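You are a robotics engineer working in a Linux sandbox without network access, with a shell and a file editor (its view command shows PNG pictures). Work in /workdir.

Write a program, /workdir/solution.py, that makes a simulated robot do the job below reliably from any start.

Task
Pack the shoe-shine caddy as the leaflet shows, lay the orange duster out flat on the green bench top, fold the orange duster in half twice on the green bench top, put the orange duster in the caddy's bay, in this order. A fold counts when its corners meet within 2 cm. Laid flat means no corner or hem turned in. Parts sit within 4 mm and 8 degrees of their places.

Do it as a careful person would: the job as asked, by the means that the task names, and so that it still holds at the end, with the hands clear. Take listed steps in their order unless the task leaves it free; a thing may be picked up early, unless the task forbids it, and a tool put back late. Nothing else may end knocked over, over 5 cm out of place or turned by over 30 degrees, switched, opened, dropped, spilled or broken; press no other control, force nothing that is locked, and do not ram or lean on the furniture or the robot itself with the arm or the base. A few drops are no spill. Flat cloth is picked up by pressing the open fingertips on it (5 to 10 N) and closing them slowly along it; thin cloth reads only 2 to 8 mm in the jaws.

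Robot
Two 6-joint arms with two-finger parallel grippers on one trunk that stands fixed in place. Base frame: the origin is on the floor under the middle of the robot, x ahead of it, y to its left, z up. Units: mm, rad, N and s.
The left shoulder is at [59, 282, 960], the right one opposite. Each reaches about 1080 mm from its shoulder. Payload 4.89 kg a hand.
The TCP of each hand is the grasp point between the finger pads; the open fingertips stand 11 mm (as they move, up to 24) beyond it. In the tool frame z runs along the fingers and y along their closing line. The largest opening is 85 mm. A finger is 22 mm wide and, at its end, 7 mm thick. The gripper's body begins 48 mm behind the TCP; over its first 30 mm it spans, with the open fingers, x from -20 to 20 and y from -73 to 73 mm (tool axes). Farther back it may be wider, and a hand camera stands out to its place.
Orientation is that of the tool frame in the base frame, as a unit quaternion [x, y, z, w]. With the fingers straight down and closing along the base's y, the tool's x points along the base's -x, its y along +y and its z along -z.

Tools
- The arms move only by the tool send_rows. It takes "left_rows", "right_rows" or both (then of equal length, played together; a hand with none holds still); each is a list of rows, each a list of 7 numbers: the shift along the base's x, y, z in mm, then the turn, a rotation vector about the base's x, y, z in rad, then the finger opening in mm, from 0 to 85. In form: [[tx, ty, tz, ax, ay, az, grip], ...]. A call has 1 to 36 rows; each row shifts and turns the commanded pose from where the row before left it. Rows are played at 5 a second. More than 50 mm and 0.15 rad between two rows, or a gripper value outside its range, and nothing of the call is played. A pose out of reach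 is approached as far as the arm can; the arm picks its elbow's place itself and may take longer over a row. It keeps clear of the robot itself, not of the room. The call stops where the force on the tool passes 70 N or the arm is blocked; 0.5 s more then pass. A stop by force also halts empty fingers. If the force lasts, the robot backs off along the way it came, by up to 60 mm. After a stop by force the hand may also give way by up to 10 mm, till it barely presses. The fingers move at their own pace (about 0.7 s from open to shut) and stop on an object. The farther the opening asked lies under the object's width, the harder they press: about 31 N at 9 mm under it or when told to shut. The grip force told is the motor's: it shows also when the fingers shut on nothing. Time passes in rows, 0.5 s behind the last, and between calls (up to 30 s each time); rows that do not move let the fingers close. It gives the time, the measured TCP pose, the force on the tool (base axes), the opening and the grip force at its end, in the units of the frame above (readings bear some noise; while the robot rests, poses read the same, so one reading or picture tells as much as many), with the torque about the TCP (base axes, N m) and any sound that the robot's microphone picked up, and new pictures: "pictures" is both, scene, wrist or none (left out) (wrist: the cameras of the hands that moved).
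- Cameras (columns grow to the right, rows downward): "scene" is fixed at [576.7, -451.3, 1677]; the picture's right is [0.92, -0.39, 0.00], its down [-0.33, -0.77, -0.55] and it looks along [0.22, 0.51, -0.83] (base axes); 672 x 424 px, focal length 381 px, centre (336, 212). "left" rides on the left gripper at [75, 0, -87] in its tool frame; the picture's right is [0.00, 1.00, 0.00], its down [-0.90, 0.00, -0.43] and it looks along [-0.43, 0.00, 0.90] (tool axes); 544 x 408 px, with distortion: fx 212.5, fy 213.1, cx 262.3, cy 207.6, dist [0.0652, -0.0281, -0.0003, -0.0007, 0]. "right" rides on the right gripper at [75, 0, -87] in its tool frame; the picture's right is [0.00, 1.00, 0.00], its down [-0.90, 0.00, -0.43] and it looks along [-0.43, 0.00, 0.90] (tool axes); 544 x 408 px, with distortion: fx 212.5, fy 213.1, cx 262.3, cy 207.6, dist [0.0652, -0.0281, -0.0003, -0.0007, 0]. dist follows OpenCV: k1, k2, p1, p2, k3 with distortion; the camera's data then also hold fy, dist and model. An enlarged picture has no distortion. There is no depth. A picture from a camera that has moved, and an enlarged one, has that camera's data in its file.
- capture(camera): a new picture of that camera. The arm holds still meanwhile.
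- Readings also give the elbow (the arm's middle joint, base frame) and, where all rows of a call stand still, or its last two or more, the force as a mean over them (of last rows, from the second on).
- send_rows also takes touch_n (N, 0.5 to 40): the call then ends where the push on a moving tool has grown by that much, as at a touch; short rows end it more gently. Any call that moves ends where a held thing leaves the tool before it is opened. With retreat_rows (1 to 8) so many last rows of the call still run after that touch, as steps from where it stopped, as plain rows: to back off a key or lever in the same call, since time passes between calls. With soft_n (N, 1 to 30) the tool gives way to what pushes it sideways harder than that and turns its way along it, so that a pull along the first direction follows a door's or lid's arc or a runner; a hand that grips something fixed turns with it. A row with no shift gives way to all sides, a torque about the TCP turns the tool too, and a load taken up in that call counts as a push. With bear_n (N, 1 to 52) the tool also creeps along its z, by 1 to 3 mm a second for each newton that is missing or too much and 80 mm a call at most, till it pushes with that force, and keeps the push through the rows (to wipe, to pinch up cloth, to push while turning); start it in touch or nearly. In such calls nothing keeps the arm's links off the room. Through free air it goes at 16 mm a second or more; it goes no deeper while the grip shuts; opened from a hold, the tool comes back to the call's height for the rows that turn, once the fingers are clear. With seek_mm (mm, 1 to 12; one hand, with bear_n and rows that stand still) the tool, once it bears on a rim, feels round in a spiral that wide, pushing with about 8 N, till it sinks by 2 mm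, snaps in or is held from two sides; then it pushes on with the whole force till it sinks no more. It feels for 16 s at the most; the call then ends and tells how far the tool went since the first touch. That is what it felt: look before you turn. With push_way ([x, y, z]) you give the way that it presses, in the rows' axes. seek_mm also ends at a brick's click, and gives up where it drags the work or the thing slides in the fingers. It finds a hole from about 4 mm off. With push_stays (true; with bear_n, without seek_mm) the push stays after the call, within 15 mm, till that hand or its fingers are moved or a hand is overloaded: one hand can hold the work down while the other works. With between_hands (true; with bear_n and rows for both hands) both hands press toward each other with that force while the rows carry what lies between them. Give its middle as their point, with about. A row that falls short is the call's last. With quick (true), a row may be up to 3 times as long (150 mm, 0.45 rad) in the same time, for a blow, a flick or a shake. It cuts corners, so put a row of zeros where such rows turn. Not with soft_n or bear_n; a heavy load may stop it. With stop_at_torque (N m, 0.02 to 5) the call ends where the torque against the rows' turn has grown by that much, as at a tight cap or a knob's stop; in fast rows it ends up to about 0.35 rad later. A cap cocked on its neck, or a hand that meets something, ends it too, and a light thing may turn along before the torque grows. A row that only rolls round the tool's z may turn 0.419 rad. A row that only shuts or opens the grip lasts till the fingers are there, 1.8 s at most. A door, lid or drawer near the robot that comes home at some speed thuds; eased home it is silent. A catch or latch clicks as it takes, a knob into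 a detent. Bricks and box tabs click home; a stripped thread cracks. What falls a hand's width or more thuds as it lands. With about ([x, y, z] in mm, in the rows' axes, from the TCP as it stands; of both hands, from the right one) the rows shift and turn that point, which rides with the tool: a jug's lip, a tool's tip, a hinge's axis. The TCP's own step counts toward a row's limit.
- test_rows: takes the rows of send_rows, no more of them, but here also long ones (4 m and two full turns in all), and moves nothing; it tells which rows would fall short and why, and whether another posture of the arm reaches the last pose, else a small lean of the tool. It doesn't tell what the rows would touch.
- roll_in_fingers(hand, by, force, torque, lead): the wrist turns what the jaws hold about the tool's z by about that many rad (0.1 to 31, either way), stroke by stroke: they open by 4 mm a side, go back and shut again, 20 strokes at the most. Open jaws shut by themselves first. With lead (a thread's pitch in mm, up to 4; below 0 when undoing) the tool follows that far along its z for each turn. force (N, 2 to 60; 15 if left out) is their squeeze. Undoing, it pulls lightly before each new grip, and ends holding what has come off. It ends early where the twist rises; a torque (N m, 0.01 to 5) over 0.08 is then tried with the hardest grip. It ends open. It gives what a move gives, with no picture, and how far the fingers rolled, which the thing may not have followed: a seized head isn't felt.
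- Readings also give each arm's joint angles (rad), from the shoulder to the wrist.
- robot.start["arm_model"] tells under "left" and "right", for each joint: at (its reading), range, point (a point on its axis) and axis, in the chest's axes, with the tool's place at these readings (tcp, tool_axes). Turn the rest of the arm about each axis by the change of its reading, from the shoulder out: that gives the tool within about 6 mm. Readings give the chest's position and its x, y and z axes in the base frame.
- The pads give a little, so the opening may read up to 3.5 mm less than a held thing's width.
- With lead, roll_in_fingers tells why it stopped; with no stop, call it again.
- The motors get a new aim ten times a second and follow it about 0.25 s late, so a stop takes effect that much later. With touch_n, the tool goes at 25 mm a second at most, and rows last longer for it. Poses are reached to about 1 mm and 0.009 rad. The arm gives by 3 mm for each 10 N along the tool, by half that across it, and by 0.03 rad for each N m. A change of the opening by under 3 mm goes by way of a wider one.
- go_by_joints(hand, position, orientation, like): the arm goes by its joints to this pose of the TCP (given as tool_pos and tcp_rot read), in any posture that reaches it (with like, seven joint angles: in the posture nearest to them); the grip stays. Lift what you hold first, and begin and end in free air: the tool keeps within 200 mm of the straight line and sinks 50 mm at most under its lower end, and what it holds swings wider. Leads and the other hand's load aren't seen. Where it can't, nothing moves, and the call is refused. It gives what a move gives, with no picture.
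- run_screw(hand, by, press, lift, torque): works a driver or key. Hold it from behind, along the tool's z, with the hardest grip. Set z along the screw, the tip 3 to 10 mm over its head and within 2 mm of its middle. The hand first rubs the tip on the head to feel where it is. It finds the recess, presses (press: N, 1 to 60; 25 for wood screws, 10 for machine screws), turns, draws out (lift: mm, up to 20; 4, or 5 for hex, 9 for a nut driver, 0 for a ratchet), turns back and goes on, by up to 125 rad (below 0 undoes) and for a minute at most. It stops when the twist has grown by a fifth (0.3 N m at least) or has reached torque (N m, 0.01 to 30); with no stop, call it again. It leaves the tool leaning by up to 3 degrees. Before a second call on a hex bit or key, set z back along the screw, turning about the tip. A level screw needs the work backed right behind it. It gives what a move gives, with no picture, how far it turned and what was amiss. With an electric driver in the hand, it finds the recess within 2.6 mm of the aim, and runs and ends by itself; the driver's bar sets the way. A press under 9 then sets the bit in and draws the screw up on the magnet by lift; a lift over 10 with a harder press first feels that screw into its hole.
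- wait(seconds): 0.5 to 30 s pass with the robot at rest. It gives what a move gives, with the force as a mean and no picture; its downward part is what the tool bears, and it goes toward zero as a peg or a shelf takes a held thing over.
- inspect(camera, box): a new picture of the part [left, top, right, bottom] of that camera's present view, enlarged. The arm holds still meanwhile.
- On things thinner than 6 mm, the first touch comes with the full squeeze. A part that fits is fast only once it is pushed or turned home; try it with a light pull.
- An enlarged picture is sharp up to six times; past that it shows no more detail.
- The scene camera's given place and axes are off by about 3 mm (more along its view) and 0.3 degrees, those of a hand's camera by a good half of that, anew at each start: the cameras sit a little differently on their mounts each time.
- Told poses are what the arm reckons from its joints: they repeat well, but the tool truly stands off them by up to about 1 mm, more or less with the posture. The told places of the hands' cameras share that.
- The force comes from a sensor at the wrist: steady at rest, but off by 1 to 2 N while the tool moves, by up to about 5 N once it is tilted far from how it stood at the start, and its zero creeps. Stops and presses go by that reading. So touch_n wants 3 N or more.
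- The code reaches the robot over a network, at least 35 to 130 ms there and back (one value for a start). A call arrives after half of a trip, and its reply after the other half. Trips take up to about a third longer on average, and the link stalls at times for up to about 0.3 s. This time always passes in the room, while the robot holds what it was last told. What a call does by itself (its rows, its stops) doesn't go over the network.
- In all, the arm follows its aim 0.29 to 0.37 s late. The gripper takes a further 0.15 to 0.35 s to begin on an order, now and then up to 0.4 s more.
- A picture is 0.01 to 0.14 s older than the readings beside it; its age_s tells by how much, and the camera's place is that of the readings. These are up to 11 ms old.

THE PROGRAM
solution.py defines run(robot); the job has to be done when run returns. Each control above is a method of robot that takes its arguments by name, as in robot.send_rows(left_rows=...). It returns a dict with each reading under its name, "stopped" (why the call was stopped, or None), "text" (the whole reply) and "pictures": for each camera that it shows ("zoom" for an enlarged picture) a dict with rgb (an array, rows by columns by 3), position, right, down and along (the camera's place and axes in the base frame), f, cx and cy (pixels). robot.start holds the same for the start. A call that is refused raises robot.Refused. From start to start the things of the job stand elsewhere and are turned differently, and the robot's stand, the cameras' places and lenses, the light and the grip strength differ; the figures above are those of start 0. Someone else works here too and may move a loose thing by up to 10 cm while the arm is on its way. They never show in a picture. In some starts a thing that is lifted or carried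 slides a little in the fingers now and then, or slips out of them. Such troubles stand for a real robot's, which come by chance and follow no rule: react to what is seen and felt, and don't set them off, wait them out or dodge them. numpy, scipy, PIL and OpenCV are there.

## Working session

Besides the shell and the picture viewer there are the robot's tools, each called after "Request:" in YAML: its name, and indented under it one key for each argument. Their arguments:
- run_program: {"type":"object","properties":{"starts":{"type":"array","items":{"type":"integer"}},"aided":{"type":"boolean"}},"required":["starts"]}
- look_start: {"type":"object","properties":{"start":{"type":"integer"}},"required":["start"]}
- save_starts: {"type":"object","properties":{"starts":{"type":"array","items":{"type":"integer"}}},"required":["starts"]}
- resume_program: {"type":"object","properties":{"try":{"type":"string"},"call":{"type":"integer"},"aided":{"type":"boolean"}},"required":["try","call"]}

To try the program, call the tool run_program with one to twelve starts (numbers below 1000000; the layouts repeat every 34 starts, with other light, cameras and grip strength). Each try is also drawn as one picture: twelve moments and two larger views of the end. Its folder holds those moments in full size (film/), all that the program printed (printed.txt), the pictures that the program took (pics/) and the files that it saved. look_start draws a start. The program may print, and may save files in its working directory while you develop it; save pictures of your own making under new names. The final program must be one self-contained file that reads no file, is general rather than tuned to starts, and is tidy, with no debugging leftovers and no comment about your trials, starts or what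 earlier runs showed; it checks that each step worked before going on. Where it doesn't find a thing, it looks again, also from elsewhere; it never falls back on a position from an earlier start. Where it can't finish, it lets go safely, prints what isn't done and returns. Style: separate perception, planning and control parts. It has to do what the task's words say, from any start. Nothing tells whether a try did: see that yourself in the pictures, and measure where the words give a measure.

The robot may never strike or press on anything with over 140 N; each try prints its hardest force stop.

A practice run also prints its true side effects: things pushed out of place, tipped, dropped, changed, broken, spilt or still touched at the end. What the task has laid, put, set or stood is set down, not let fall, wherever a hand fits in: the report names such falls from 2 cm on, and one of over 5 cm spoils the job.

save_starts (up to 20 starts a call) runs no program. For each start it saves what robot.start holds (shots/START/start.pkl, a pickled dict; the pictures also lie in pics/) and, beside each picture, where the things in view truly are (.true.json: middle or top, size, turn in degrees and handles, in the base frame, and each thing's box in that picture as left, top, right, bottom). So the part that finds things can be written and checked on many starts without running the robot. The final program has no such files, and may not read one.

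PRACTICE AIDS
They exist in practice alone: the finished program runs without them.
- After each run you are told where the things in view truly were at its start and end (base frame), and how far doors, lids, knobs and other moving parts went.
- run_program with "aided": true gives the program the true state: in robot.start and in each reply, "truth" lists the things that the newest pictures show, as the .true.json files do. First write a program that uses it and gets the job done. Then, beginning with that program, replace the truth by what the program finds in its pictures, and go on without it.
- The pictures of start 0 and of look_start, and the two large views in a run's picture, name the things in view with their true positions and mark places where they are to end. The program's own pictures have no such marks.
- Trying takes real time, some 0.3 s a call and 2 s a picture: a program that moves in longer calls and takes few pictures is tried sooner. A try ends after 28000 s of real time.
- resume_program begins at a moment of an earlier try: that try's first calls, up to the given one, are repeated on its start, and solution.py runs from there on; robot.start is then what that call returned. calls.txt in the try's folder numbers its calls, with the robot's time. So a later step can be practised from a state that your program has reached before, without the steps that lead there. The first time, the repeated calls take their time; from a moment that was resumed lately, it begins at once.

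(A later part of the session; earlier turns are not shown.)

View /workdir/runs/107_start205/film.png

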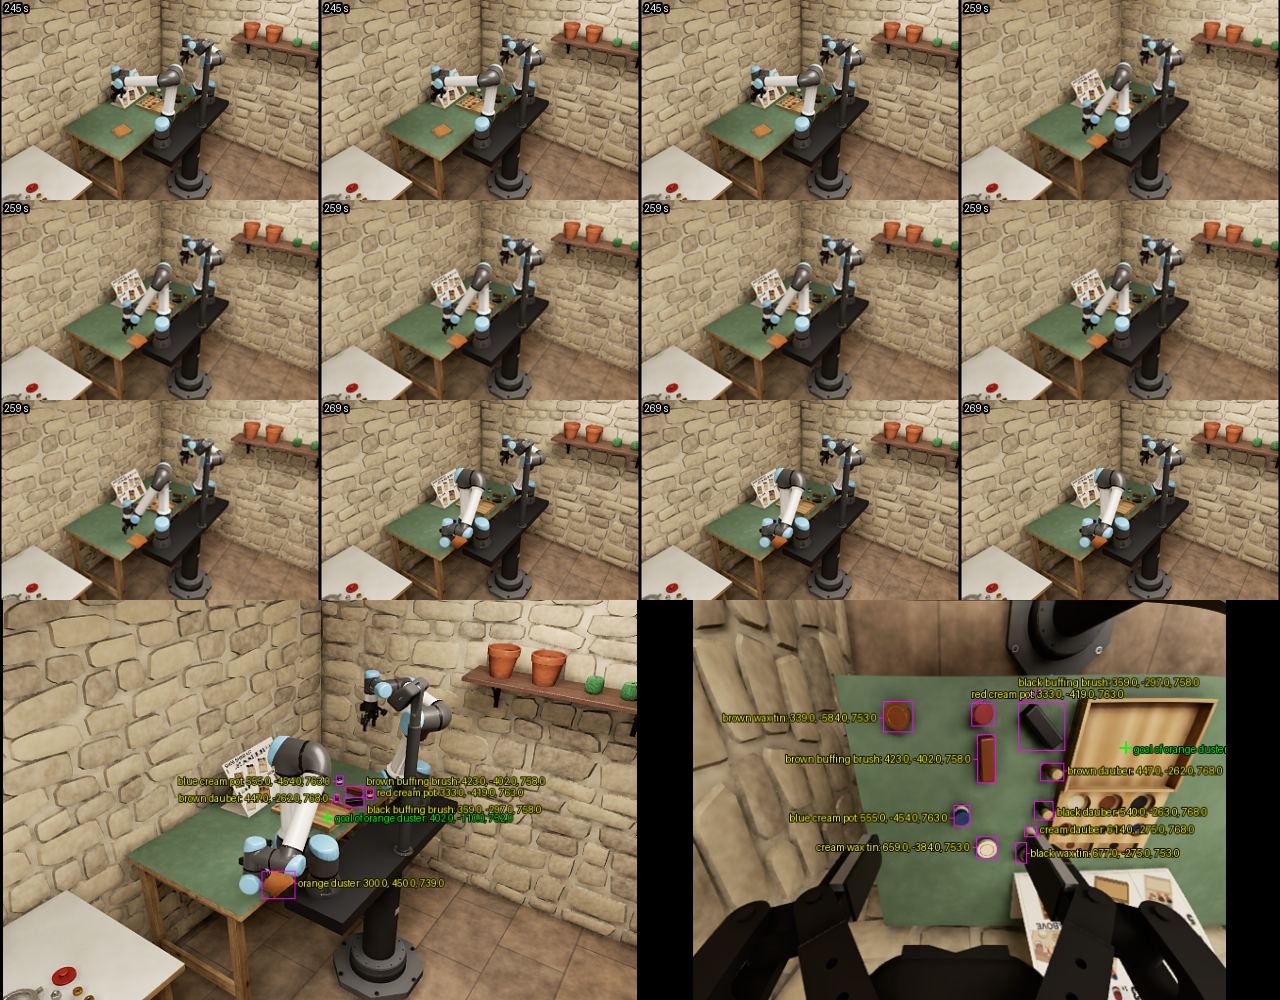

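```bash
cd /workdir; wc -l src/*.py; cat mk.sh; cat src/f_cloth_plan.py
```

```text
    19 src/a_head.py
   255 src/b_geom.py
   125 src/b_shapes.py
   150 src/c1_see.py
   261 src/c2_things.py
   204 src/c2_z_stray.py
   267 src/c3_cloth.py
    75 src/d_arm.py
   415 src/e_plan.py
   437 src/f_cloth_plan.py
   103 src/g_control.py
   189 src/h_work.py
   225 src/i_pack.py
   370 src/j_cloth.py
    17 src/z_main.py
  3112 total
#!/bin/bash
# mk.sh exp/file... : build an experiment as solution.py
cd /workdir; cat src/[a-y]*.py exp/dev.py "$@" > solution.py; python3 tmp/lint.py solution.py && echo built


# ======================================================================================
# Planning: the duster
# ======================================================================================

SIDES = {"left": 1.0, "right": -1.0}
CLOTH_Z = BENCH_Z + 2
ROLL_TILL = 24.0


def fingers_at(arm, point, yaw, width=0.0, lean=(0.0, 0.0), level=False):
    """The pose with the fingertips at a point, leant outward no more than the reach asks for; or None.
    With level, it leans only so that both fingertips stay equally high."""
    outward = unit((point - arm.base)[:2])
    way = heading(yaw) * np.sign(heading(yaw) @ outward) if level else outward
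    for extra in np.arange(0, 0.62 if level else 1.1, 0.05):
        pose = Pose(np.zeros(3), yaw, lean + extra * way)
        low_corner = FINGER_HALF * abs(pose.rot[2, 0]) * UP
        pose = pose.moved(point + low_corner - fingertip(width) * pose.rot[:, 2])
        if arm.reaches(pose) and arm.solve(pose)[0][2] > 0.42:
            return pose
    return None


def tip_of(pose, width=0.0):
    return pose.pos + fingertip(width) * pose.rot[:, 2]


def paths_are_clear(arms, scene, paths, width, margin=4.0):
    """Whether hands that go through their poses in step keep clear of each other and of the things."""
    if any(pose is None for path in paths.values() for pose in path):
        return False
    fixed = [(frame, piece) for frame, piece in scene.things() + scene.room() + [TRUNK] if piece not in (BENCH_TOP, BAY)]
    for poses in zip(*paths.values()):
        poses = dict(zip(paths, poses))
        for hand, pose in poses.items():
            second = arms[other(hand)]
            pieces = arm_pieces(second, poses.get(other(hand)) or parked_pose(second, scene))
            crowded = np.linalg.norm((pose.pos - second.base)[:2]) < 315
            if crowded or clearance(arms[hand], pose, width, fixed + pieces) < margin:
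                return False
    return True


def leaning_cost(paths):
    return sum(max(pose.lean @ pose.lean for pose in path) for path in paths.values())


@dataclass(frozen=True, eq=False)
class Pinch:
    """A hold on the duster: the jaws close along `inward`, from a hem or fold at `edge` into the cloth."""
    edge: np.ndarray
    inward: np.ndarray
    opening: float = 36.0
    outside: float = 0.0  # how far beyond the edge the outer pad comes down
    force: float = 7.0
    step: float = 0.0  # how much lower the outer fingertip has to be, to touch the bench beside a stack
    z: float = CLOTH_Z

    def roll(self, opening):
        return self.step / (max(opening, ROLL_TILL) + 7)

    @property
    def taken(self):
        """The length of cloth that ends up between the pads."""
        return self.opening - self.outside

    def poses(self, arm):
        """The poses that set the open fingertips on it, the camera on one side or the other."""
        point = at(self.edge + (self.opening / 2 - self.outside) * self.inward, self.z)
        yaws = (wound(arm, Pose(point, angle_of(self.inward) + turn)).yaw for turn in (np.pi / 2, -np.pi / 2))
        poses = (fingers_at(arm, point, yaw, self.opening, self.roll(self.opening) * self.inward, True) for yaw in yaws)
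        return [pose for pose in poses if pose and hover(arm, pose)]


@dataclass
class Handling:
    """One hand or two pinch the duster and take it along their paths."""
    pinches: dict
    grips: dict
    paths: dict
    cost: float

    @property
    def force(self):
        return max(pinch.force for pinch in self.pinches.values())

    @property
    def way(self):
        return next(iter(self.pinches.values())).inward

    @property
    def turn(self):
        hand = next(iter(self.grips))
        return self.paths[hand][-1].yaw - self.grips[hand].yaw


def by_ease(plans):
    return sorted(filter(None, plans), key=lambda plan: plan.cost)


def easiest(plans):
    return next(iter(by_ease(plans)), None)


def best_handling(arms, scene, pinches, paths_for, width=0.0, near=None):
    """The easiest way to take these pinches along paths_for(grips), or None. It may be told where the hands are."""
    handlings = []
    for poses in itertools.product(*(pinch.poses(arms[hand]) for hand, pinch in pinches.items())):
        grips = dict(zip(pinches, poses))
        paths = paths_for(grips)
        whole = {hand: [hover(arms[hand], grips[hand]), grips[hand], *paths[hand]] for hand in grips}
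        if paths_are_clear(arms, scene, whole, max(width, *(pinch.opening for pinch in pinches.values()))):
            cost = sum(6 * grips[hand].lean @ grips[hand].lean + max(strain(arms[hand], pose) for pose in path) / 8
                       + (near[hand].turn_to(grips[hand]) + np.linalg.norm(near[hand].pos - grips[hand].pos) / 300 if near else 0)
                       for hand, path in whole.items())
            handlings.append(Handling(pinches, grips, paths, cost + leaning_cost(paths)))
    return easiest(handlings)


@dataclass(frozen=True, eq=False)
class Site:
    """A free square of the bench, on which the duster is drawn out."""
    middle: np.ndarray
    yaw: float

    # Where the fingertips pass as they draw it toward the robot: ahead of the middle, and over the bench.
    # They sink slowly while the lower hem lands, so that it trails and is not tucked under.
    DRAW = ((195, 285), (185, 255), (105, 215), (20, 172), (-50, 95), (-110, 14))

    def point(self, ahead, left, height):
        return at(self.middle + turn2(self.yaw) @ (ahead, left), BENCH_Z + height)

    def paths(self, arms, yaws, span, stations):
        """Each hand's poses through some stations, the two a span apart."""
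        return {hand: [fingers_at(arms[hand], self.point(ahead, SIDES[hand] * span / 2, height), yaw)
                       for ahead, height in stations] for hand, yaw in yaws.items()}


def find_sites(arms, scene, near):
    """Sites that both hands can work on, the best first; those beside `near` are liked better."""
    half = DUSTER_SIDE / 2
    rim = Prism(half, half, 0, 0).rim(0)[:, :2]
    rim = np.linspace(rim, np.roll(rim, 1, 0), 7).reshape(-1, 2)
    roomy = []
    for middle in Grid(scene.bench + half, scene.bench + BENCH_SIZE - half, 25.0).points(0)[..., :2].reshape(-1, 2):
        for yaw in (-0.5, -0.25, 0.0, 0.25, 0.5) if abs(middle[1]) < 520 and 400 < middle[0] < 900 else ():
            points = middle + rim @ turn2(yaw).T
            if scene.on_bench(points, 40).all():
                points = np.c_[points, np.full(len(points), BENCH_Z + 10)]
                room = min(piece.distance(into(frame, points)).min() for frame, piece in scene.things())
                if room > 35:
                    roomy.append((Site(middle, yaw), room))

    def cost(site, room):
        far = max(np.linalg.norm((site.point(half, SIDES[hand] * half, 0) - arms[hand].base)[:2]) for hand in HANDS)
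        close = min(np.linalg.norm((site.point(-half, y, 0) - arm.base)[:2]) for arm in arms.values() for y in (-half, 0, half))
        across = scene.side_of(site.middle) != scene.side_of(near)
        return ((max(far - 840, 0) / 100) ** 2 + (max(370 - close, 0) / 50) ** 2 + (max(90 - room, 0) / 50) ** 2
                + 1.5 * across + site.yaw ** 2)

    def workable(site):
        yaws = {hand: site.yaw - SIDES[hand] * np.pi / 2 for hand in HANDS}
        return paths_are_clear(arms, scene, site.paths(arms, yaws, DUSTER_SIDE, site.DRAW), 40, 15)

    def within_reach(site):
        corners = {hand: site.point(half + 10, SIDES[hand] * half, 0)[:2] for hand in HANDS}
        return all(Pinch(corner, unit(site.middle - corner)).poses(arms[hand]) for hand, corner in corners.items())

    sites = [site for site, _ in sorted(roomy, key=lambda one: cost(*one))]
    return filter(workable, itertools.chain(filter(within_reach, sites), sites))


def corner_pinches(corner, toward):
    """Pinches at a corner, the best first, each with the way of the hem that leads from it toward a point."""
    if corner.before @ corner.after > 0.5 or corner.score < 0.15:
        along = left_of(corner.inward) * np.sign(left_of(corner.inward) @ (toward - corner.tip))
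        return [(Pinch(corner.tip, corner.inward, opening), along) for opening in (44.0, 54.0)]
    hems = [turn2(turn) @ corner.inward for turn in (np.pi / 4, -np.pi / 4)]
    inward, along = sorted(hems, key=lambda hem: hem @ (toward - corner.tip))
    pinches = (Pinch(corner.tip + ALONG_HEM * along, inward), Pinch(corner.tip, corner.inward, 44.0),
               Pinch(corner.tip + ALONG_HEM * inward, along))
    return [(pinch, along) for pinch in pinches]


def plan_spread(arms, scene, site, left, right, misses):
    """Lift the duster by two corners till it hangs over the site, and draw it out there.
    A hand that has missed a corner tries another pinch."""
    pinches, hems = {}, {}
    for hand, corner, second in (("left", left, right), ("right", right, left)):
        within_reach = [one for one in corner_pinches(corner, second.tip) if one[0].poses(arms[hand])]
        if not within_reach:
            return None
        pinches[hand], hems[hand] = within_reach[misses[hand] % len(within_reach)]

    def paths_for(grips):
        tips = {hand: tip_of(pose)[:2] for hand, pose in grips.items()}
        middle, line = (tips["left"] + tips["right"]) / 2, tips["left"] - tips["right"]
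        turn = wrap(site.yaw + np.pi / 2 - angle_of(line))
        turns = {hand: turn + wrap(angle_of(line) - angle_of(-SIDES[hand] * hems[hand])) for hand in HANDS}
        goal = site.point(site.DRAW[0][0], 0, 0)[:2]
        lift = {hand: [fingers_at(arms[hand], at(middle + share * (goal - middle) + SIDES[hand] * turn2(share * turn) @ line / 2,
                                                 BENCH_Z + height), grips[hand].yaw + share * turns[hand])
                       for share, height in ((0, 60), (0.1, 200), (0.3, 290), (0.55, 300), (0.8, 300))] for hand in HANDS}
        draw = site.paths(arms, {hand: grips[hand].yaw + turns[hand] for hand in HANDS}, np.linalg.norm(line), site.DRAW)
        return {hand: lift[hand] + draw[hand] for hand in HANDS}

    return best_handling(arms, scene, pinches, paths_for)


def pair_promise(duster, a, b):
    """How likely two tips are to be the ends of one hem, and to leave the duster flat when spread."""
    distance = np.linalg.norm(a.tip - b.tip)
    if distance < 95:
        return 0.0
    ends = [np.linalg.norm(duster.outline - corner.tip, axis=1).argmin() for corner in (a, b)]
    around = abs(wrap(ends[0] - ends[1], len(duster.outline)))
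    one_hem = abs(around - DUSTER_SIDE) < 25 and distance > 0.85 * around
    return ((0.06 + a.score) * (0.06 + b.score) * min(distance / 180, 1.0)
            * (3.0 if one_hem else 0.05 if distance > DUSTER_SIDE + 15 else 1.0))


def plan_spreads(arms, scene, site, duster, misses, sideways):
    """Two-handed spreads that can be done, the most promising first. The far corners are liked best:
    they trailed in the last spread, and to draw the duster out by them turns it over.
    Taken sideways instead, it lands on another hem."""
    def promise(a, b):
        trailing = np.clip(((a.tip + b.tip) / 2 - duster.middle) @ heading(site.yaw) / 130, -1, 1)
        liking = 8.0 ** -abs(trailing) if sideways else (8.0 if duster.open else 2.0) ** trailing
        return pair_promise(duster, a, b) * (1 + 0.4 * unit(a.tip - b.tip) @ across) * liking

    across = left_of(heading(site.yaw))
    pairs = [(a, b) for a, b in itertools.permutations(duster.corners[:8], 2)
             if unit(a.tip - b.tip) @ across > -0.3 and promise(a, b) > 0]
    pairs.sort(key=lambda pair: -promise(*pair))
    beside = scene.side_of(duster.middle) == scene.side_of(site.middle)
    return filter(None, (plan_spread(arms, scene, site, *pair, misses) for pair in pairs[:24] if beside))


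def plan_move(arms, scene, site, pinch):
    """Take the duster up with one hand and draw it out over the site, passing over the bay if need be.
    Drawn across the site's near half, it lies best for both hands."""
    def handling(hand, start, end):
        points = [at(pinch.edge, BENCH_Z + 80), at(pinch.edge, BENCH_Z + 330)]
        sides = scene.side_of(pinch.edge), scene.side_of(site.middle)
        if sides[0] != sides[1]:
            points += [out_of(scene.caddy, (-120, 190 * side, 400)) for side in (sides[0], 0, sides[1])]
        points += [site.point(*np.add(start, share * np.subtract(end, start)), height)
                   for share, height in ((0, 370), (0.3, 230), (0.62, 110), (1, 14))]
        pans = np.array([angle_of(point - arms[hand].base) for point in points])
        return best_handling(arms, scene, {hand: pinch}, lambda grips: {
            hand: [fingers_at(arms[hand], point, grips[hand].yaw + pan) for point, pan in zip(points, pans - pans[0])]})

    inner = -np.sign(site.middle[1])
    draws = [((-20, -100 * inner), (-60, 100 * inner))] + [((70, y * inner), (-110, y * inner)) for y in (70, 0, -70)]
    return next(filter(None, (easiest(handling(hand, *draw) for hand in HANDS) for draw in draws)), None)


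def plan_lowering(arms, scene, site, hand, start):
    """Poses that lay down what hangs from a hand: on the site if it can, else close by, else none."""
    tip = tip_of(start)
    inward = unit((arms[hand].base - tip)[:2])
    goals = [site.point(-60, aside * SIDES[hand], 0) for aside in (0, 70, 130)] + [tip[:2] + 60 * inward, tip]
    paths = ([fingers_at(arms[hand], at(xy, z), start.yaw) for xy, z in
              (((tip[:2] + goal[:2]) / 2, tip[2]), (goal, BENCH_Z + 70), (goal, scene.floor_at(goal) + 14))] for goal in goals)
    return next((path for path in paths if paths_are_clear(arms, scene, {hand: path}, 40)), [start])


STROKE = dict(shut=12.0, wide=84.0, clear=2.0, force=6.0)


def plan_strokes(arms, scene, rims, outward, near=None, z=CLOTH_Z):
    """Each hand holds the duster down with one fingertip while the other, just clear of it,
    strokes what is curled up or turned in out to a point of the rim; or None."""
    shut, wide = STROKE["shut"], STROKE["wide"]
    pinches = {hand: Pinch(rim, -outward, shut, shut - wide, STROKE["force"], step=-STROKE["clear"], z=z)
               for hand, rim in rims.items()}
    shift = at((wide - shut) / 2 * outward, fingertip(wide) - fingertip(shut))
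    return best_handling(arms, scene, pinches, lambda grips: {hand: [grip.moved(shift)] for hand, grip in grips.items()}, wide, near)


def plan_stroke(arms, scene, rim, outward, z=CLOTH_Z, near=None):
    """One stroke by either hand, aslant if need be; or None."""
    plans = (easiest(plan_strokes(arms, scene, {hand: rim}, turn2(slant) @ outward, near, z) for hand in HANDS)
             for slant in (0, 0.4, -0.4, 0.8, -0.8))
    return next(filter(None, plans), None)


def plan_turn(arms, scene, pinches, length, style):
    """Turn the pinched hem over like a page, to lie so far from where it is; or None."""
    def path(hand, grip):
        pinch = pinches[hand]
        radius = length / 2 - pinch.taken
        for share in np.linspace(0, 1, 9)[1:]:
            ahead = length / 2 - radius * np.cos(np.pi * share) - style["short"] * share
            height = style["low"] * share + style["high"] * radius * np.sin(np.pi * share)
            yield fingers_at(arms[hand], at(pinch.edge + ahead * pinch.inward, CLOTH_Z + height), grip.yaw,
                             lean=-style["pitch"] * share * pinch.inward)

    return best_handling(arms, scene, pinches, lambda grips: {hand: list(path(hand, grip)) for hand, grip in grips.items()})


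FIRST = dict(opening=36.0, pitch=0.0, low=10.0, short=12.0, high=0.8)


def plan_first_fold(arms, scene, site, duster):
    """Both hands take the far corners over to the near ones, or else the other way.
    It is done in a way that leaves the second fold within reach; or None."""
    def handling(tips, hands):
        along, way = unit(tips[1] - tips[0]), unit(tips[2] + tips[3] - tips[0] - tips[1])
        edges = tips[0] + ALONG_HEM * along, tips[1] - ALONG_HEM * along
        return plan_turn(arms, scene, {hand: Pinch(edge, way, FIRST["opening"]) for hand, edge in zip(hands, edges)}, DUSTER_SIDE, FIRST)

    def leads_on(fold):
        halved = Duster.oblong(duster.middle + DUSTER_SIDE / 4 * fold.way, fold.way, DUSTER_SIDE / 2, DUSTER_SIDE)
        return any(plan_second_folds(arms, scene, halved, -fold.way))

    folds = by_ease(handling(np.roll(duster.tips, first, 0), hands) for first in range(4) for hands in (HANDS, HANDS[::-1]))
    return next((fold for sense in (-1, 1) for fold in folds
                 if sense * fold.way @ heading(site.yaw) > 0.7 and leads_on(fold)), None)


TURN = dict(opening=48.0, outside=5.0, force=14.0, pitch=0.8, low=12.0, short=5.0, high=0.85, shift=12.0, step=2.0)


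def plan_second_folds(arms, scene, duster, spine):
    """One hand takes both layers at a short end and turns it over.
    Gives the ways to do so that leave the bay within reach; first that with the new fold toward the caddy."""
    def handling(hand, start, end):
        pinch = Pinch(start + TURN["shift"] * spine, unit(end - start), TURN["opening"], TURN["outside"], TURN["force"], step=TURN["step"])
        return plan_turn(arms, scene, {hand: pinch}, np.linalg.norm(end - start), TURN)

    def leads_on(fold):
        packet = Duster.oblong(duster.middle + DUSTER_SIDE / 4 * fold.way, spine, DUSTER_SIDE / 2, DUSTER_SIDE / 2)
        return plan_push(arms, scene, packet, fold.way, spine)

    ends = sorted(duster.side_middles[int(duster.sides[1] < duster.sides[0])::2], key=lambda end: abs(into(scene.caddy, at(end, 0))[1]))
    folds = (easiest(handling(hand, *pair) for hand in HANDS) for pair in (ends, ends[::-1]))
    return filter(leads_on, filter(None, folds))


GRIP_DEPTH = 40.0  # how far in from its tip the fingers take a corner that overhangs the bench
OVERHANG = 42.0
STOW = dict(slant=0.9, lean=0.8)


@dataclass(frozen=True, eq=False)
class Scoop:
    """A flat hold on a corner that overhangs the bench: one finger goes under it, the other comes down on it."""
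    hand: str
    point: np.ndarray  # where the lower fingertip stays as the jaws shut
    yaw: float
    lean: np.ndarray

    WIDE = 85.0

    def pose(self, width, back=0.0, height=0.0):
        pose = Pose(at(self.point - back * unit(self.lean), BENCH_Z + 8 + height), self.yaw, self.lean)
        return pose.moved(pose.rot @ (0, np.sign(pose.rot[2, 1]) * width / 2, -fingertip(width)))

    @property
    def approach(self):
        """The open hand's poses: above, beside and beneath the corner, and lifting it."""
        deep = -46 - 25 / np.tan(np.linalg.norm(self.lean))
        return [self.pose(self.WIDE, back, height) for back, height in ((60, 50), (60, deep), (0, deep), (0, 0))]


def plan_scoops(arms, scene, tip, inward):
    """The flat holds on a corner that are within reach, the best first."""
    slab = (frame_at(at(scene.bench, BENCH_Z)), Prism.box((0, FAR), (-FAR, FAR), (-FAR, 0)))
    for aslant, lean, hand, side in itertools.product((0, -0.3, 0.3), (1.35, 1.2), HANDS, (1, -1)):
        way = turn2(aslant) @ inward
        yaw = wound(arms[hand], Pose(at(tip - 200 * way, 0), angle_of(way) + side * np.pi / 2)).yaw
        point = np.minimum(tip + GRIP_DEPTH * inward, (scene.bench[0] - 4 - FINGER_HALF * abs(way[1]), np.inf))
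        scoop, depth = Scoop(hand, point, yaw, lean * way), (point - tip) @ inward
        if (depth > 0.75 * GRIP_DEPTH and all(clearance(arms[hand], pose, scoop.WIDE, [slab]) > 1 and strain(arms[hand], pose) < 3
                                               for pose in scoop.approach)
                and paths_are_clear(arms, scene, {hand: scoop.approach}, scoop.WIDE, 15)):
            yield scoop


def plan_stow(arms, scene, duster, loose):
    """Take the folded duster where its four corners meet and overhang the bench, on the side `loose`.
    Gives that hold, and the poses that carry it to the bay and draw it out there, square to the walls; or None."""
    middle, tip = duster.tips.mean(0), duster.tip_toward(loose)
    inward = unit(middle - tip)
    hanging = 2 * (middle - tip) @ inward - GRIP_DEPTH

    def path(scoop, turn, low):
        end = out_of(scene.caddy, at(BAY.middle, 0))[:2] + turn2(turn) @ (scoop.point - middle)
        draw = [at(end + STOW["slant"] * min(height - low, hanging) * turn2(turn) @ inward, BENCH_Z + CADDY_FLOOR + height)
                for height in (hanging + 75, hanging + 9, hanging / 2, low)]
        lift = [at(scoop.point + ahead * hanging * inward, BENCH_Z + z) for ahead, z in ((0.05, 40), (0.5, hanging), (0.6, hanging + 90))]
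        lean = STOW["lean"] * unit(scoop.lean)
        return [fingers_at(arms[scoop.hand], point, scoop.yaw + share * turn, lean=turn2(share * turn) @ lean)
                for point, share in zip([*lift, (lift[-1] + draw[0]) / 2, *draw], (0, 0, 0, 0.5, 1, 1, 1, 1))]

    turns = sorted(wrap(yaw_of(scene.caddy) + np.arange(4) * np.pi / 2 - angle_of(duster.tips[1] - duster.tips[0])), key=abs)
    plans = ((scoop, path(scoop, turn, low)) for scoop in plan_scoops(arms, scene, tip, inward) for turn in turns for low in (22, 28, 34))
    return next(((scoop, poses) for scoop, poses in plans if paths_are_clear(arms, scene, {scoop.hand: poses}, 27)
                 and max(strain(arms[scoop.hand], pose) for pose in poses) < 3), None)


def plan_push(arms, scene, duster, way, spine):
    """Open fingers behind its spine push the folded duster till its loose corner overhangs the bench's front edge,
    at a spot from which it can be stowed; or None."""
    middle, tip = duster.tips.mean(0), duster.tip_toward(way - spine)
    (_, rim, _), behind = duster.lanes(spine)
    pinch = Pinch(rim + (FINGER_HALF + 14) * behind, left_of(behind), 80.0, 40.0)

    def askew(turn, shift):
        """How far from between the fingers the push has to bear, for the duster to follow them."""
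        slips = wrap(angle_of(shift) - angle_of(-behind) - np.array([0, turn]))
        twist = 0.15 * DUSTER_SIDE ** 2 / 4 * turn / np.linalg.norm(shift)
        return (np.abs(DUSTER_SIDE / 4 * np.sin(slips) + twist) / np.maximum(np.cos(slips), 0.01)).max()

    def handling(hand, turn, shift):
        def path(grip):
            for share, back, height in [(share, 0, 0) for share in np.linspace(0, 1, 7)] + [(1, 15, 0), (1, 20, 50)]:
                point = middle + share * shift + turn2(share * turn) @ (rim + (FINGER_HALF + back) * behind - middle)
                yield fingers_at(arms[hand], at(point, CLOTH_Z + height), grip.yaw + share * turn, pinch.opening, level=True)

        return best_handling(arms, scene, {hand: pinch}, lambda grips: {hand: list(path(grips[hand]))})

    goals = []
    for lead, aside in itertools.product((0.5, 0.25, 0.0), np.arange(-150, 151, 25)):
        turn = wrap(np.sign(cross2(behind, way)) * lead - angle_of(behind))
        shift = np.array([scene.bench[0] - OVERHANG - (middle + turn2(turn) @ (tip - middle))[0], aside])
        goals.append((max(askew(turn, shift), 20) - 30 * lead + abs(aside) / 50, turn, shift))
    for _, turn, shift in sorted(goals, key=lambda goal: goal[0]):
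        pushed = Duster(middle + shift + (duster.outline - middle) @ turn2(turn).T)
        if (askew(turn, shift) < 38 and scene.on_bench(pushed.outline + (OVERHANG + 60, 0), 30).all()
                and plan_stow(arms, scene, pushed, turn2(turn) @ (way - spine))
                and (push := easiest(handling(hand, turn, shift) for hand in HANDS))):
            return push
    return None
```

```bash
cd /workdir; cat src/j_cloth.py
```

```text
# ======================================================================================
# The job: the duster
# ======================================================================================

class ClothHands:
    """What the hands do with cloth: pinch, carry, release, wipe and pat."""

    def __init__(self, place):
        self.place, self.hands, self.arms = place, place.hands, place.arms
        self.misses = dict.fromkeys(HANDS, 0)  # pinches in a row that each hand has lost
        self.unloaded = {}  # the force on each hand before it last came down

    def press_down(self, openings, force, **options):
        for _ in range(3):
            self.hands.work_jaws({hand: [opening] * 4 for hand, opening in openings.items()},
                                 bear_n=force, push_way=DOWN, **options)
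            if min(self.hands.force(hand)[2] for hand in openings) > 0.6 * force:
                break

    def set_on(self, handling):
        """Bring the fingertips down on the cloth, and press."""
        hands, grips = self.hands, handling.grips
        openings = {hand: pinch.opening for hand, pinch in handling.pinches.items()}
        self.place.bring({hand: hover(self.arms[hand], grip) for hand, grip in grips.items()}, max(openings.values()))
        hands.move({hand: [grip.moved(25 * UP)] for hand, grip in grips.items()}, opening=openings, rest=2)
        self.unloaded = {hand: hands.force(hand) for hand in grips}
        hands.move({hand: [grip.moved(3 * UP)] for hand, grip in grips.items()}, step=8, touch_n=10)
        self.press_down(openings, handling.force)

    def slide_jaws(self, handling, last, step):
        """Change the openings while pressing down. The inner fingertips stay where they are."""
        count = 1 + int(min(abs(pinch.opening - last) for pinch in handling.pinches.values()) / step)
        rows = {}
        for hand, pinch in handling.pinches.items():
            widths = np.linspace(pinch.opening, last, count)
            rows[hand] = np.array([[*pinch.inward * (a - b) / 2, fingertip(b) - fingertip(a),
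                                    *left_of(pinch.inward) * (pinch.roll(a) - pinch.roll(b)), 0, b]
                                   for a, b in zip(widths, widths[1:])])
        self.hands.send(rows, bear_n=handling.force, push_way=DOWN)

    def take(self, handling):
        """Press the open fingertips on the cloth and close them along it."""
        hands, grips = self.hands, handling.grips
        note("plan", None, handling)
        self.set_on(handling)
        self.slide_jaws(handling, 9.0, 3.3)
        hands.work_jaws({hand: [0] for hand in grips})
        for _ in range(3):
            if min(hands.squeeze(hand) for hand in grips) < 12:
                hands.send({hand: np.tile([0, 0, 0.4, 0, 0, 0, 0], (4, 1)) for hand in grips})
        note("pinched", None, handling)
        self.check_hold(grips)

    def push(self, handling):
        """Set the open fingers down beside the cloth, just clear of the bench, and lead them along their path."""
        ((hand, grip),) = handling.grips.items()
        self.place.travel(hand, hover(self.arms[hand], grip), handling.pinches[hand].opening)
        self.place.follow({hand: [grip.moved(25 * UP)]})
        self.place.follow({hand: [grip]}, step=8, touch_n=6)
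        self.place.follow(handling.paths, step=12, rest=1)

    def scoop_up(self, scoop):
        """Slip a finger under the overhanging corner, and bring the other one down on it."""
        hands, hand = self.hands, scoop.hand
        above, beside, *beneath = scoop.approach
        self.place.travel(hand, above, scoop.WIDE)
        self.place.follow({hand: [beside]}, step=25, rest=1)
        self.place.follow({hand: beneath}, step=10, touch_n=8)
        widths = np.linspace(scoop.WIDE, 8, 10)
        rows = [[*scoop.pose(b).pos - scoop.pose(a).pos, 0, 0, 0, b] for a, b in zip(widths, widths[1:])]
        hands.send({hand: np.array(rows)})
        hands.work_jaws({hand: [0]})
        note("scooped", None, scoop)
        self.check_hold([hand])

    def weigh(self, handling):
        """Lift a little, and let go again if more than cloth hangs from the jaws."""
        hands, (hand,) = self.hands, handling.grips
        low = hands.pose(hand)
        hands.move({hand: [low.moved(12 * UP)]}, step=6, rest=3)
        note("weighed", None, hands.force(hand) - self.unloaded[hand])
        if np.linalg.norm(hands.force(hand) - self.unloaded[hand]) > 3.5:
            hands.move({hand: [low.moved(2 * UP)]}, step=5)
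            hands.work_jaws({hand: [40, 40]})
            raise Trouble("the jaws caught something else with it")

    def stroke(self, handling):
        if handling:
            self.set_on(handling)
            self.slide_jaws(handling, STROKE["wide"], 6.0)
            self.draw_back(handling.grips)

    def stroke_on(self, rims, outward, z=CLOTH_Z):
        """Stroke out what the hands have just let go."""
        self.stroke(plan_strokes(self.arms, self.place.scene, rims, outward, {hand: self.hands.pose(hand) for hand in rims}, z))

    def stroke_out(self, rim, outward, depth, z=CLOTH_Z):
        """Stroke out a flap that falls short of a point of the rim by so much."""
        for back in (0,) if depth < 27 else (min(2 * depth - 45, 35), 0):
            near = {hand: self.hands.pose(hand) for hand in HANDS}
            self.stroke(plan_stroke(self.arms, self.place.scene, rim - back * outward, outward, z, near))

    def check_hold(self, hands):
        empty = [hand for hand in hands if not self.hands.holds(hand)]
        for hand in empty:
            self.misses[hand] += 1
        if empty:
            raise Trouble("it is not in the jaws")

    def carry(self, paths, step=35):
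        try:
            self.place.follow(paths, step=step, rest=2)
        finally:
            self.check_hold(paths)

    def draw_back(self, hands):
        """Draw the fingers back along themselves."""
        poses = {hand: self.hands.pose(hand) for hand in hands}
        self.hands.move({hand: [pose.moved(-50 * pose.rot[:, 2])] for hand, pose in poses.items()}, step=17)

    def release(self, hands):
        self.hands.work_jaws({hand: [27, 27] for hand in hands})
        self.draw_back(hands)

    def unpinch(self, handling):
        """Open the jaws as they were closed, so that the ruck between them lies down again, and lift them."""
        hands, rows = self.hands, {}
        for hand, pinch in handling.pinches.items():
            inward = turn2(hands.pose(hand).yaw - handling.grips[hand].yaw) @ pinch.inward
            rows[hand] = np.array([[*-inward * pinch.opening / 8, 0, 0, 0, 0, share * pinch.opening]
                                   for share in (0.3, 0.55, 0.8, 1.05)])
        hands.send(rows)
        hands.move({hand: [hands.pose(hand).moved(30 * UP)] for hand in rows}, step=15)
        for hand in rows:
            self.place.rise(hand, 60)

    def let_go(self, site):
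        """Set down whatever the jaws still hold, and lift the hands clear."""
        hands = self.hands
        if holding := [hand for hand in HANDS if hands.holds(hand)]:
            hand = max(holding, key=hands.width)
            hands.work_jaws({other(hand): [40, 40]})
            if hands.pose(hand).pos[2] > BENCH_Z + 70:
                self.place.rise(other(hand), 60)
                self.place.park(other(hand))
                hands.move({hand: plan_lowering(self.arms, self.place.scene, site, hand, hands.pose(hand))}, step=35, rest=2)
        hands.work_jaws({hand: [40, 40] for hand in HANDS})
        for hand in HANDS:
            if hands.pose(hand).pos[2] < BENCH_Z + 100:
                self.place.rise(hand, 80)


class Folder:
    """Lays the duster flat, folds it twice and puts it in the bay."""

    ROUNDS, SPREADS = 5, 24

    def __init__(self, place):
        self.place, self.hands, self.scene, self.arms = place, place.hands, place.scene, place.arms
        self.cloth = ClothHands(place)
        self.expected = out_of(self.scene.caddy, (-30, 290, 0))[:2]
        self.site = None
        self.slack = 0.0  # a fold is judged less strictly each time that it has to be done over

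    def look(self, thickness=2.0):
        """Find the duster, first where it should be."""
        spots = [self.expected] + [out_of(self.scene.caddy, (x, y, 0))[:2] for x, y in
                                   ((-30, 290), (-30, -290), (-60, 0), (-30, 560), (220, 400), (-30, -480), (220, -380))]
        for spot in spots:
            for distance in (420, 490):
                hand = self.place.nearer_hand(spot)
                aim = spot + 0.1 * distance * unit(self.arms[hand].base[:2] - spot)
                sights = self.place.look(hand, aim, distance) or self.place.look(other(hand), aim, distance)
                duster = find_duster(sights[0], self.scene, self.scene.floor_at(spot) + thickness) if sights else None
                if duster is None:
                    break
                self.expected = spot = duster.middle
                if duster.whole or distance > 420:
                    note("seen", None, duster)
                    return duster
        raise Trouble("the duster is not to be seen")

    def recover(self, trouble):
        print(f"duster: {trouble}; looking again")
        self.cloth.let_go(self.site)

    def stretch(self, yaws, station):
        """Draw the hands apart till the cloth between them is taut; gives their span then."""
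        hands, site = self.hands, self.site
        across = at(left_of(heading(site.yaw)), 0)

        def span():
            return (tip_of(hands.pose("left")) - tip_of(hands.pose("right"))) @ across

        def pull():
            return (hands.force("right") - hands.force("left")) @ across / 2

        slack = pull()
        for _ in range(6):
            paths = site.paths(self.arms, yaws, min(span() + 90, 375), [station])
            if span() > 370 or not paths_are_clear(self.arms, self.scene, paths, 0):
                break
            hands.move(paths, step=2.5, touch_n=3)
            hands.work_jaws({hand: [0, 0, 0] for hand in HANDS})
            self.cloth.check_hold(HANDS)
            if pull() - slack > 1.5:
                return span() - (pull() - slack - 1.0) / 0.6
        return span()

    def spread(self, handling):
        site, cloth = self.site, self.cloth
        cloth.take(handling)
        cloth.carry({hand: path[:1 - len(site.DRAW)] for hand, path in handling.paths.items()})
        self.expected, cloth.misses = site.middle, dict.fromkeys(HANDS, 0)
        yaws = {hand: path[-1].yaw for hand, path in handling.paths.items()}
        span = self.stretch(yaws, site.DRAW[0])
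        draws = (site.paths(self.arms, yaws, width, site.DRAW) for width in np.arange(span, 90, -20))
        planned = {hand: path[-len(site.DRAW):] for hand, path in handling.paths.items()}
        cloth.carry(next((paths for paths in draws if paths_are_clear(self.arms, self.scene, paths, 30)), planned))
        outward = -heading(site.yaw)
        rims = {hand: tip_of(self.hands.pose(hand))[:2] + 42 * outward for hand in HANDS}
        cloth.release(HANDS)
        if span > 200:
            cloth.stroke_on(rims, outward)

    def move_over(self, duster):
        """Take the duster up by some spot of its edge, and draw it out over the site."""
        outline = duster.outline
        if not self.scene.side_of(duster.middle):
            self.place.check_caddy(self.place.nearer_hand(duster.middle))
        for tried, i in enumerate(self.place.chance.integers(len(outline), size=40)):
            inward = left_of(unit(outline[(i + 12) % len(outline)] - outline[i - 12]))
            edge = outline[i] + 1.5 * max(tried - 10, 0) * inward
            pinch = Pinch(edge, inward, 50.0, z=self.scene.floor_at(edge) + 2)
            if handling := plan_move(self.arms, self.scene, self.site, pinch):
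                self.cloth.take(handling)
                self.cloth.weigh(handling)
                self.cloth.carry(handling.paths)
                self.cloth.unpinch(handling)
                self.expected = self.site.middle
                return
        raise Trouble("it can't be taken up")

    def smooth_out(self, duster):
        """Stroke out the hems and corners that are turned in on top, as the near ones always are.
        What is tucked under comes on top when the duster is turned over."""
        for _ in range(2):
            flaws = [flaw for flaw in duster.flaws if flaw.depth > FLAT] if FLAT < duster.turned_in < 30 else []
            if not flaws or not all(flaw.way @ heading(self.site.yaw) < -0.3 or duster.flap_shows(flaw)
                                    for flaw in flaws if flaw.depth > max(flaw.depth for flaw in flaws) - 1):
                break
            flaw = max(flaws, key=lambda flaw: flaw.depth - 4 * flaw.way @ heading(self.site.yaw))
            note("flaw", None, flaw, self.site)
            for rim, depth in flaw.spots:
                if depth > 0.7 * FLAT:
                    self.cloth.stroke_out(rim, flaw.way, depth)
            duster = self.look()
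        return duster

    def flatten(self):
        """Spread and wipe the duster till it lies flat; gives the plan of its first fold."""
        best, stale, opened = 0.0, 0, 0
        for count in range(self.SPREADS):
            duster = self.look()
            self.site = self.site or next(find_sites(self.arms, self.scene, duster.middle), None)
            if self.site is None:
                raise Trouble("there is no room to lay the duster out")
            try:
                duster = self.smooth_out(duster)
                if duster.turned_in <= FLAT + max(count - 10, 0) / 2 and (fold := plan_first_fold(self.arms, self.scene, self.site, duster)):
                    return fold
                best, stale = (duster.share, 0) if duster.share > min(best + 0.03, 0.85) else (best, stale + 1)
                opened = (opened + 1) * duster.open
                spreads = plan_spreads(self.arms, self.scene, self.site, duster, self.cloth.misses, opened % 3 == 2)
                spreads = list(itertools.islice(spreads, 1 + (stale == 2)))
                if spreads and stale < 4:
                    self.spread(spreads[-1])
                else:
                    best = 0.0
                    self.move_over(duster)
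            except Trouble as trouble:
                self.recover(trouble)
        raise Trouble("the duster does not lie flat")

    def neaten(self, way, length, thickness):
        """Stroke out what is turned back at the side that has just been folded a way, and check the fold."""
        for last in (False, False, False, True):
            duster = self.look(thickness)
            note("neaten", None, duster, way, length, self)
            if duster.misfit(length, DUSTER_SIDE / 2) > 25:
                break
            rims, outward = duster.lanes(way)
            curls = [duster.curl(rim, outward) for rim in rims]
            if max(curls) < (20 if last else 14):
                if duster.is_folded(length, self.slack):
                    return duster
                break
            for rim, curl in zip(rims, curls):
                if curl >= 14 and not last:
                    self.cloth.stroke_out(rim, outward, curl, BENCH_Z + thickness)
        raise Trouble("it is not folded neatly")

    def fold_once(self, fold):
        self.cloth.take(fold)
        self.cloth.carry(fold.paths, step=25)
        self.cloth.release(HANDS)
        self.cloth.stroke_on({hand: pinch.edge + DUSTER_SIDE * pinch.inward for hand, pinch in fold.pinches.items()}, fold.way, CLOTH_Z + 1)
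        self.expected = self.expected + DUSTER_SIDE / 4 * fold.way
        return self.neaten(fold.way, DUSTER_SIDE, 4)

    def fold_again(self, duster, spine):
        """Fold the halved duster across its spine; gives how it lies then, and the way that its end was turned."""
        fold = next(plan_second_folds(self.arms, self.scene, duster, spine), None)
        if fold is None:
            raise Trouble("the second fold is out of reach")
        self.cloth.take(fold)
        self.cloth.carry(fold.paths, step=25)
        note("laid", None, fold)
        self.cloth.release(fold.paths)
        note("turned", None, fold, spine)
        self.expected = self.expected + DUSTER_SIDE / 4 * fold.way
        return self.neaten(fold.way, DUSTER_SIDE / 2, 8), fold.way

    def push_to_edge(self, duster, way, spine):
        """Push the folded duster till its loose corner overhangs the bench; gives the plan that stows it from there."""
        for _ in range(3):
            push = plan_push(self.arms, self.scene, duster, way, spine)
            if push is None:
                break
            self.cloth.push(push)
            way, spine = turn2(push.turn) @ way, turn2(push.turn) @ spine
            (path,) = push.paths.values()
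            self.expected = tip_of(path[-1])[:2] - 100 * spine
            duster = self.look(6)
            note("pushed", None, duster, way, spine, push)
            if duster.misfit(DUSTER_SIDE / 2, DUSTER_SIDE / 2) > 35:
                raise Trouble("it has come unfolded")
            duster = duster.squared(spine - way)
            if plan := plan_stow(self.arms, self.scene, duster, way - spine):
                return plan
        raise Trouble("there is no way to the bay")

    def stow(self, duster, way, spine):
        """Take the folded duster off the bench's edge, and lay it in the bay."""
        self.place.check_caddy(self.place.nearer_hand(self.scene.caddy[:2, 3]))
        scoop, path = self.push_to_edge(duster, way, spine)
        self.cloth.scoop_up(scoop)
        self.cloth.carry({scoop.hand: path}, step=25)
        note("drawn", None, scoop)
        self.cloth.release([scoop.hand])
        self.expected = out_of(self.scene.caddy, at(BAY.middle, 0))[:2]
        duster = self.look(8)
        note("stowed", None, scoop, path, duster, self)
        if not duster.lies_in_bay(self.scene.caddy):
            raise Trouble("it does not lie folded in the bay")

    def finish(self):
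        for _ in range(self.ROUNDS):
            fold = self.flatten()
            note("flat")
            try:
                self.stow(*self.fold_again(self.fold_once(fold), -fold.way), -fold.way)
                return
            except Trouble as trouble:
                self.recover(trouble)
                self.slack += 1.0
        raise Trouble("the duster is not folded in the bay")
```

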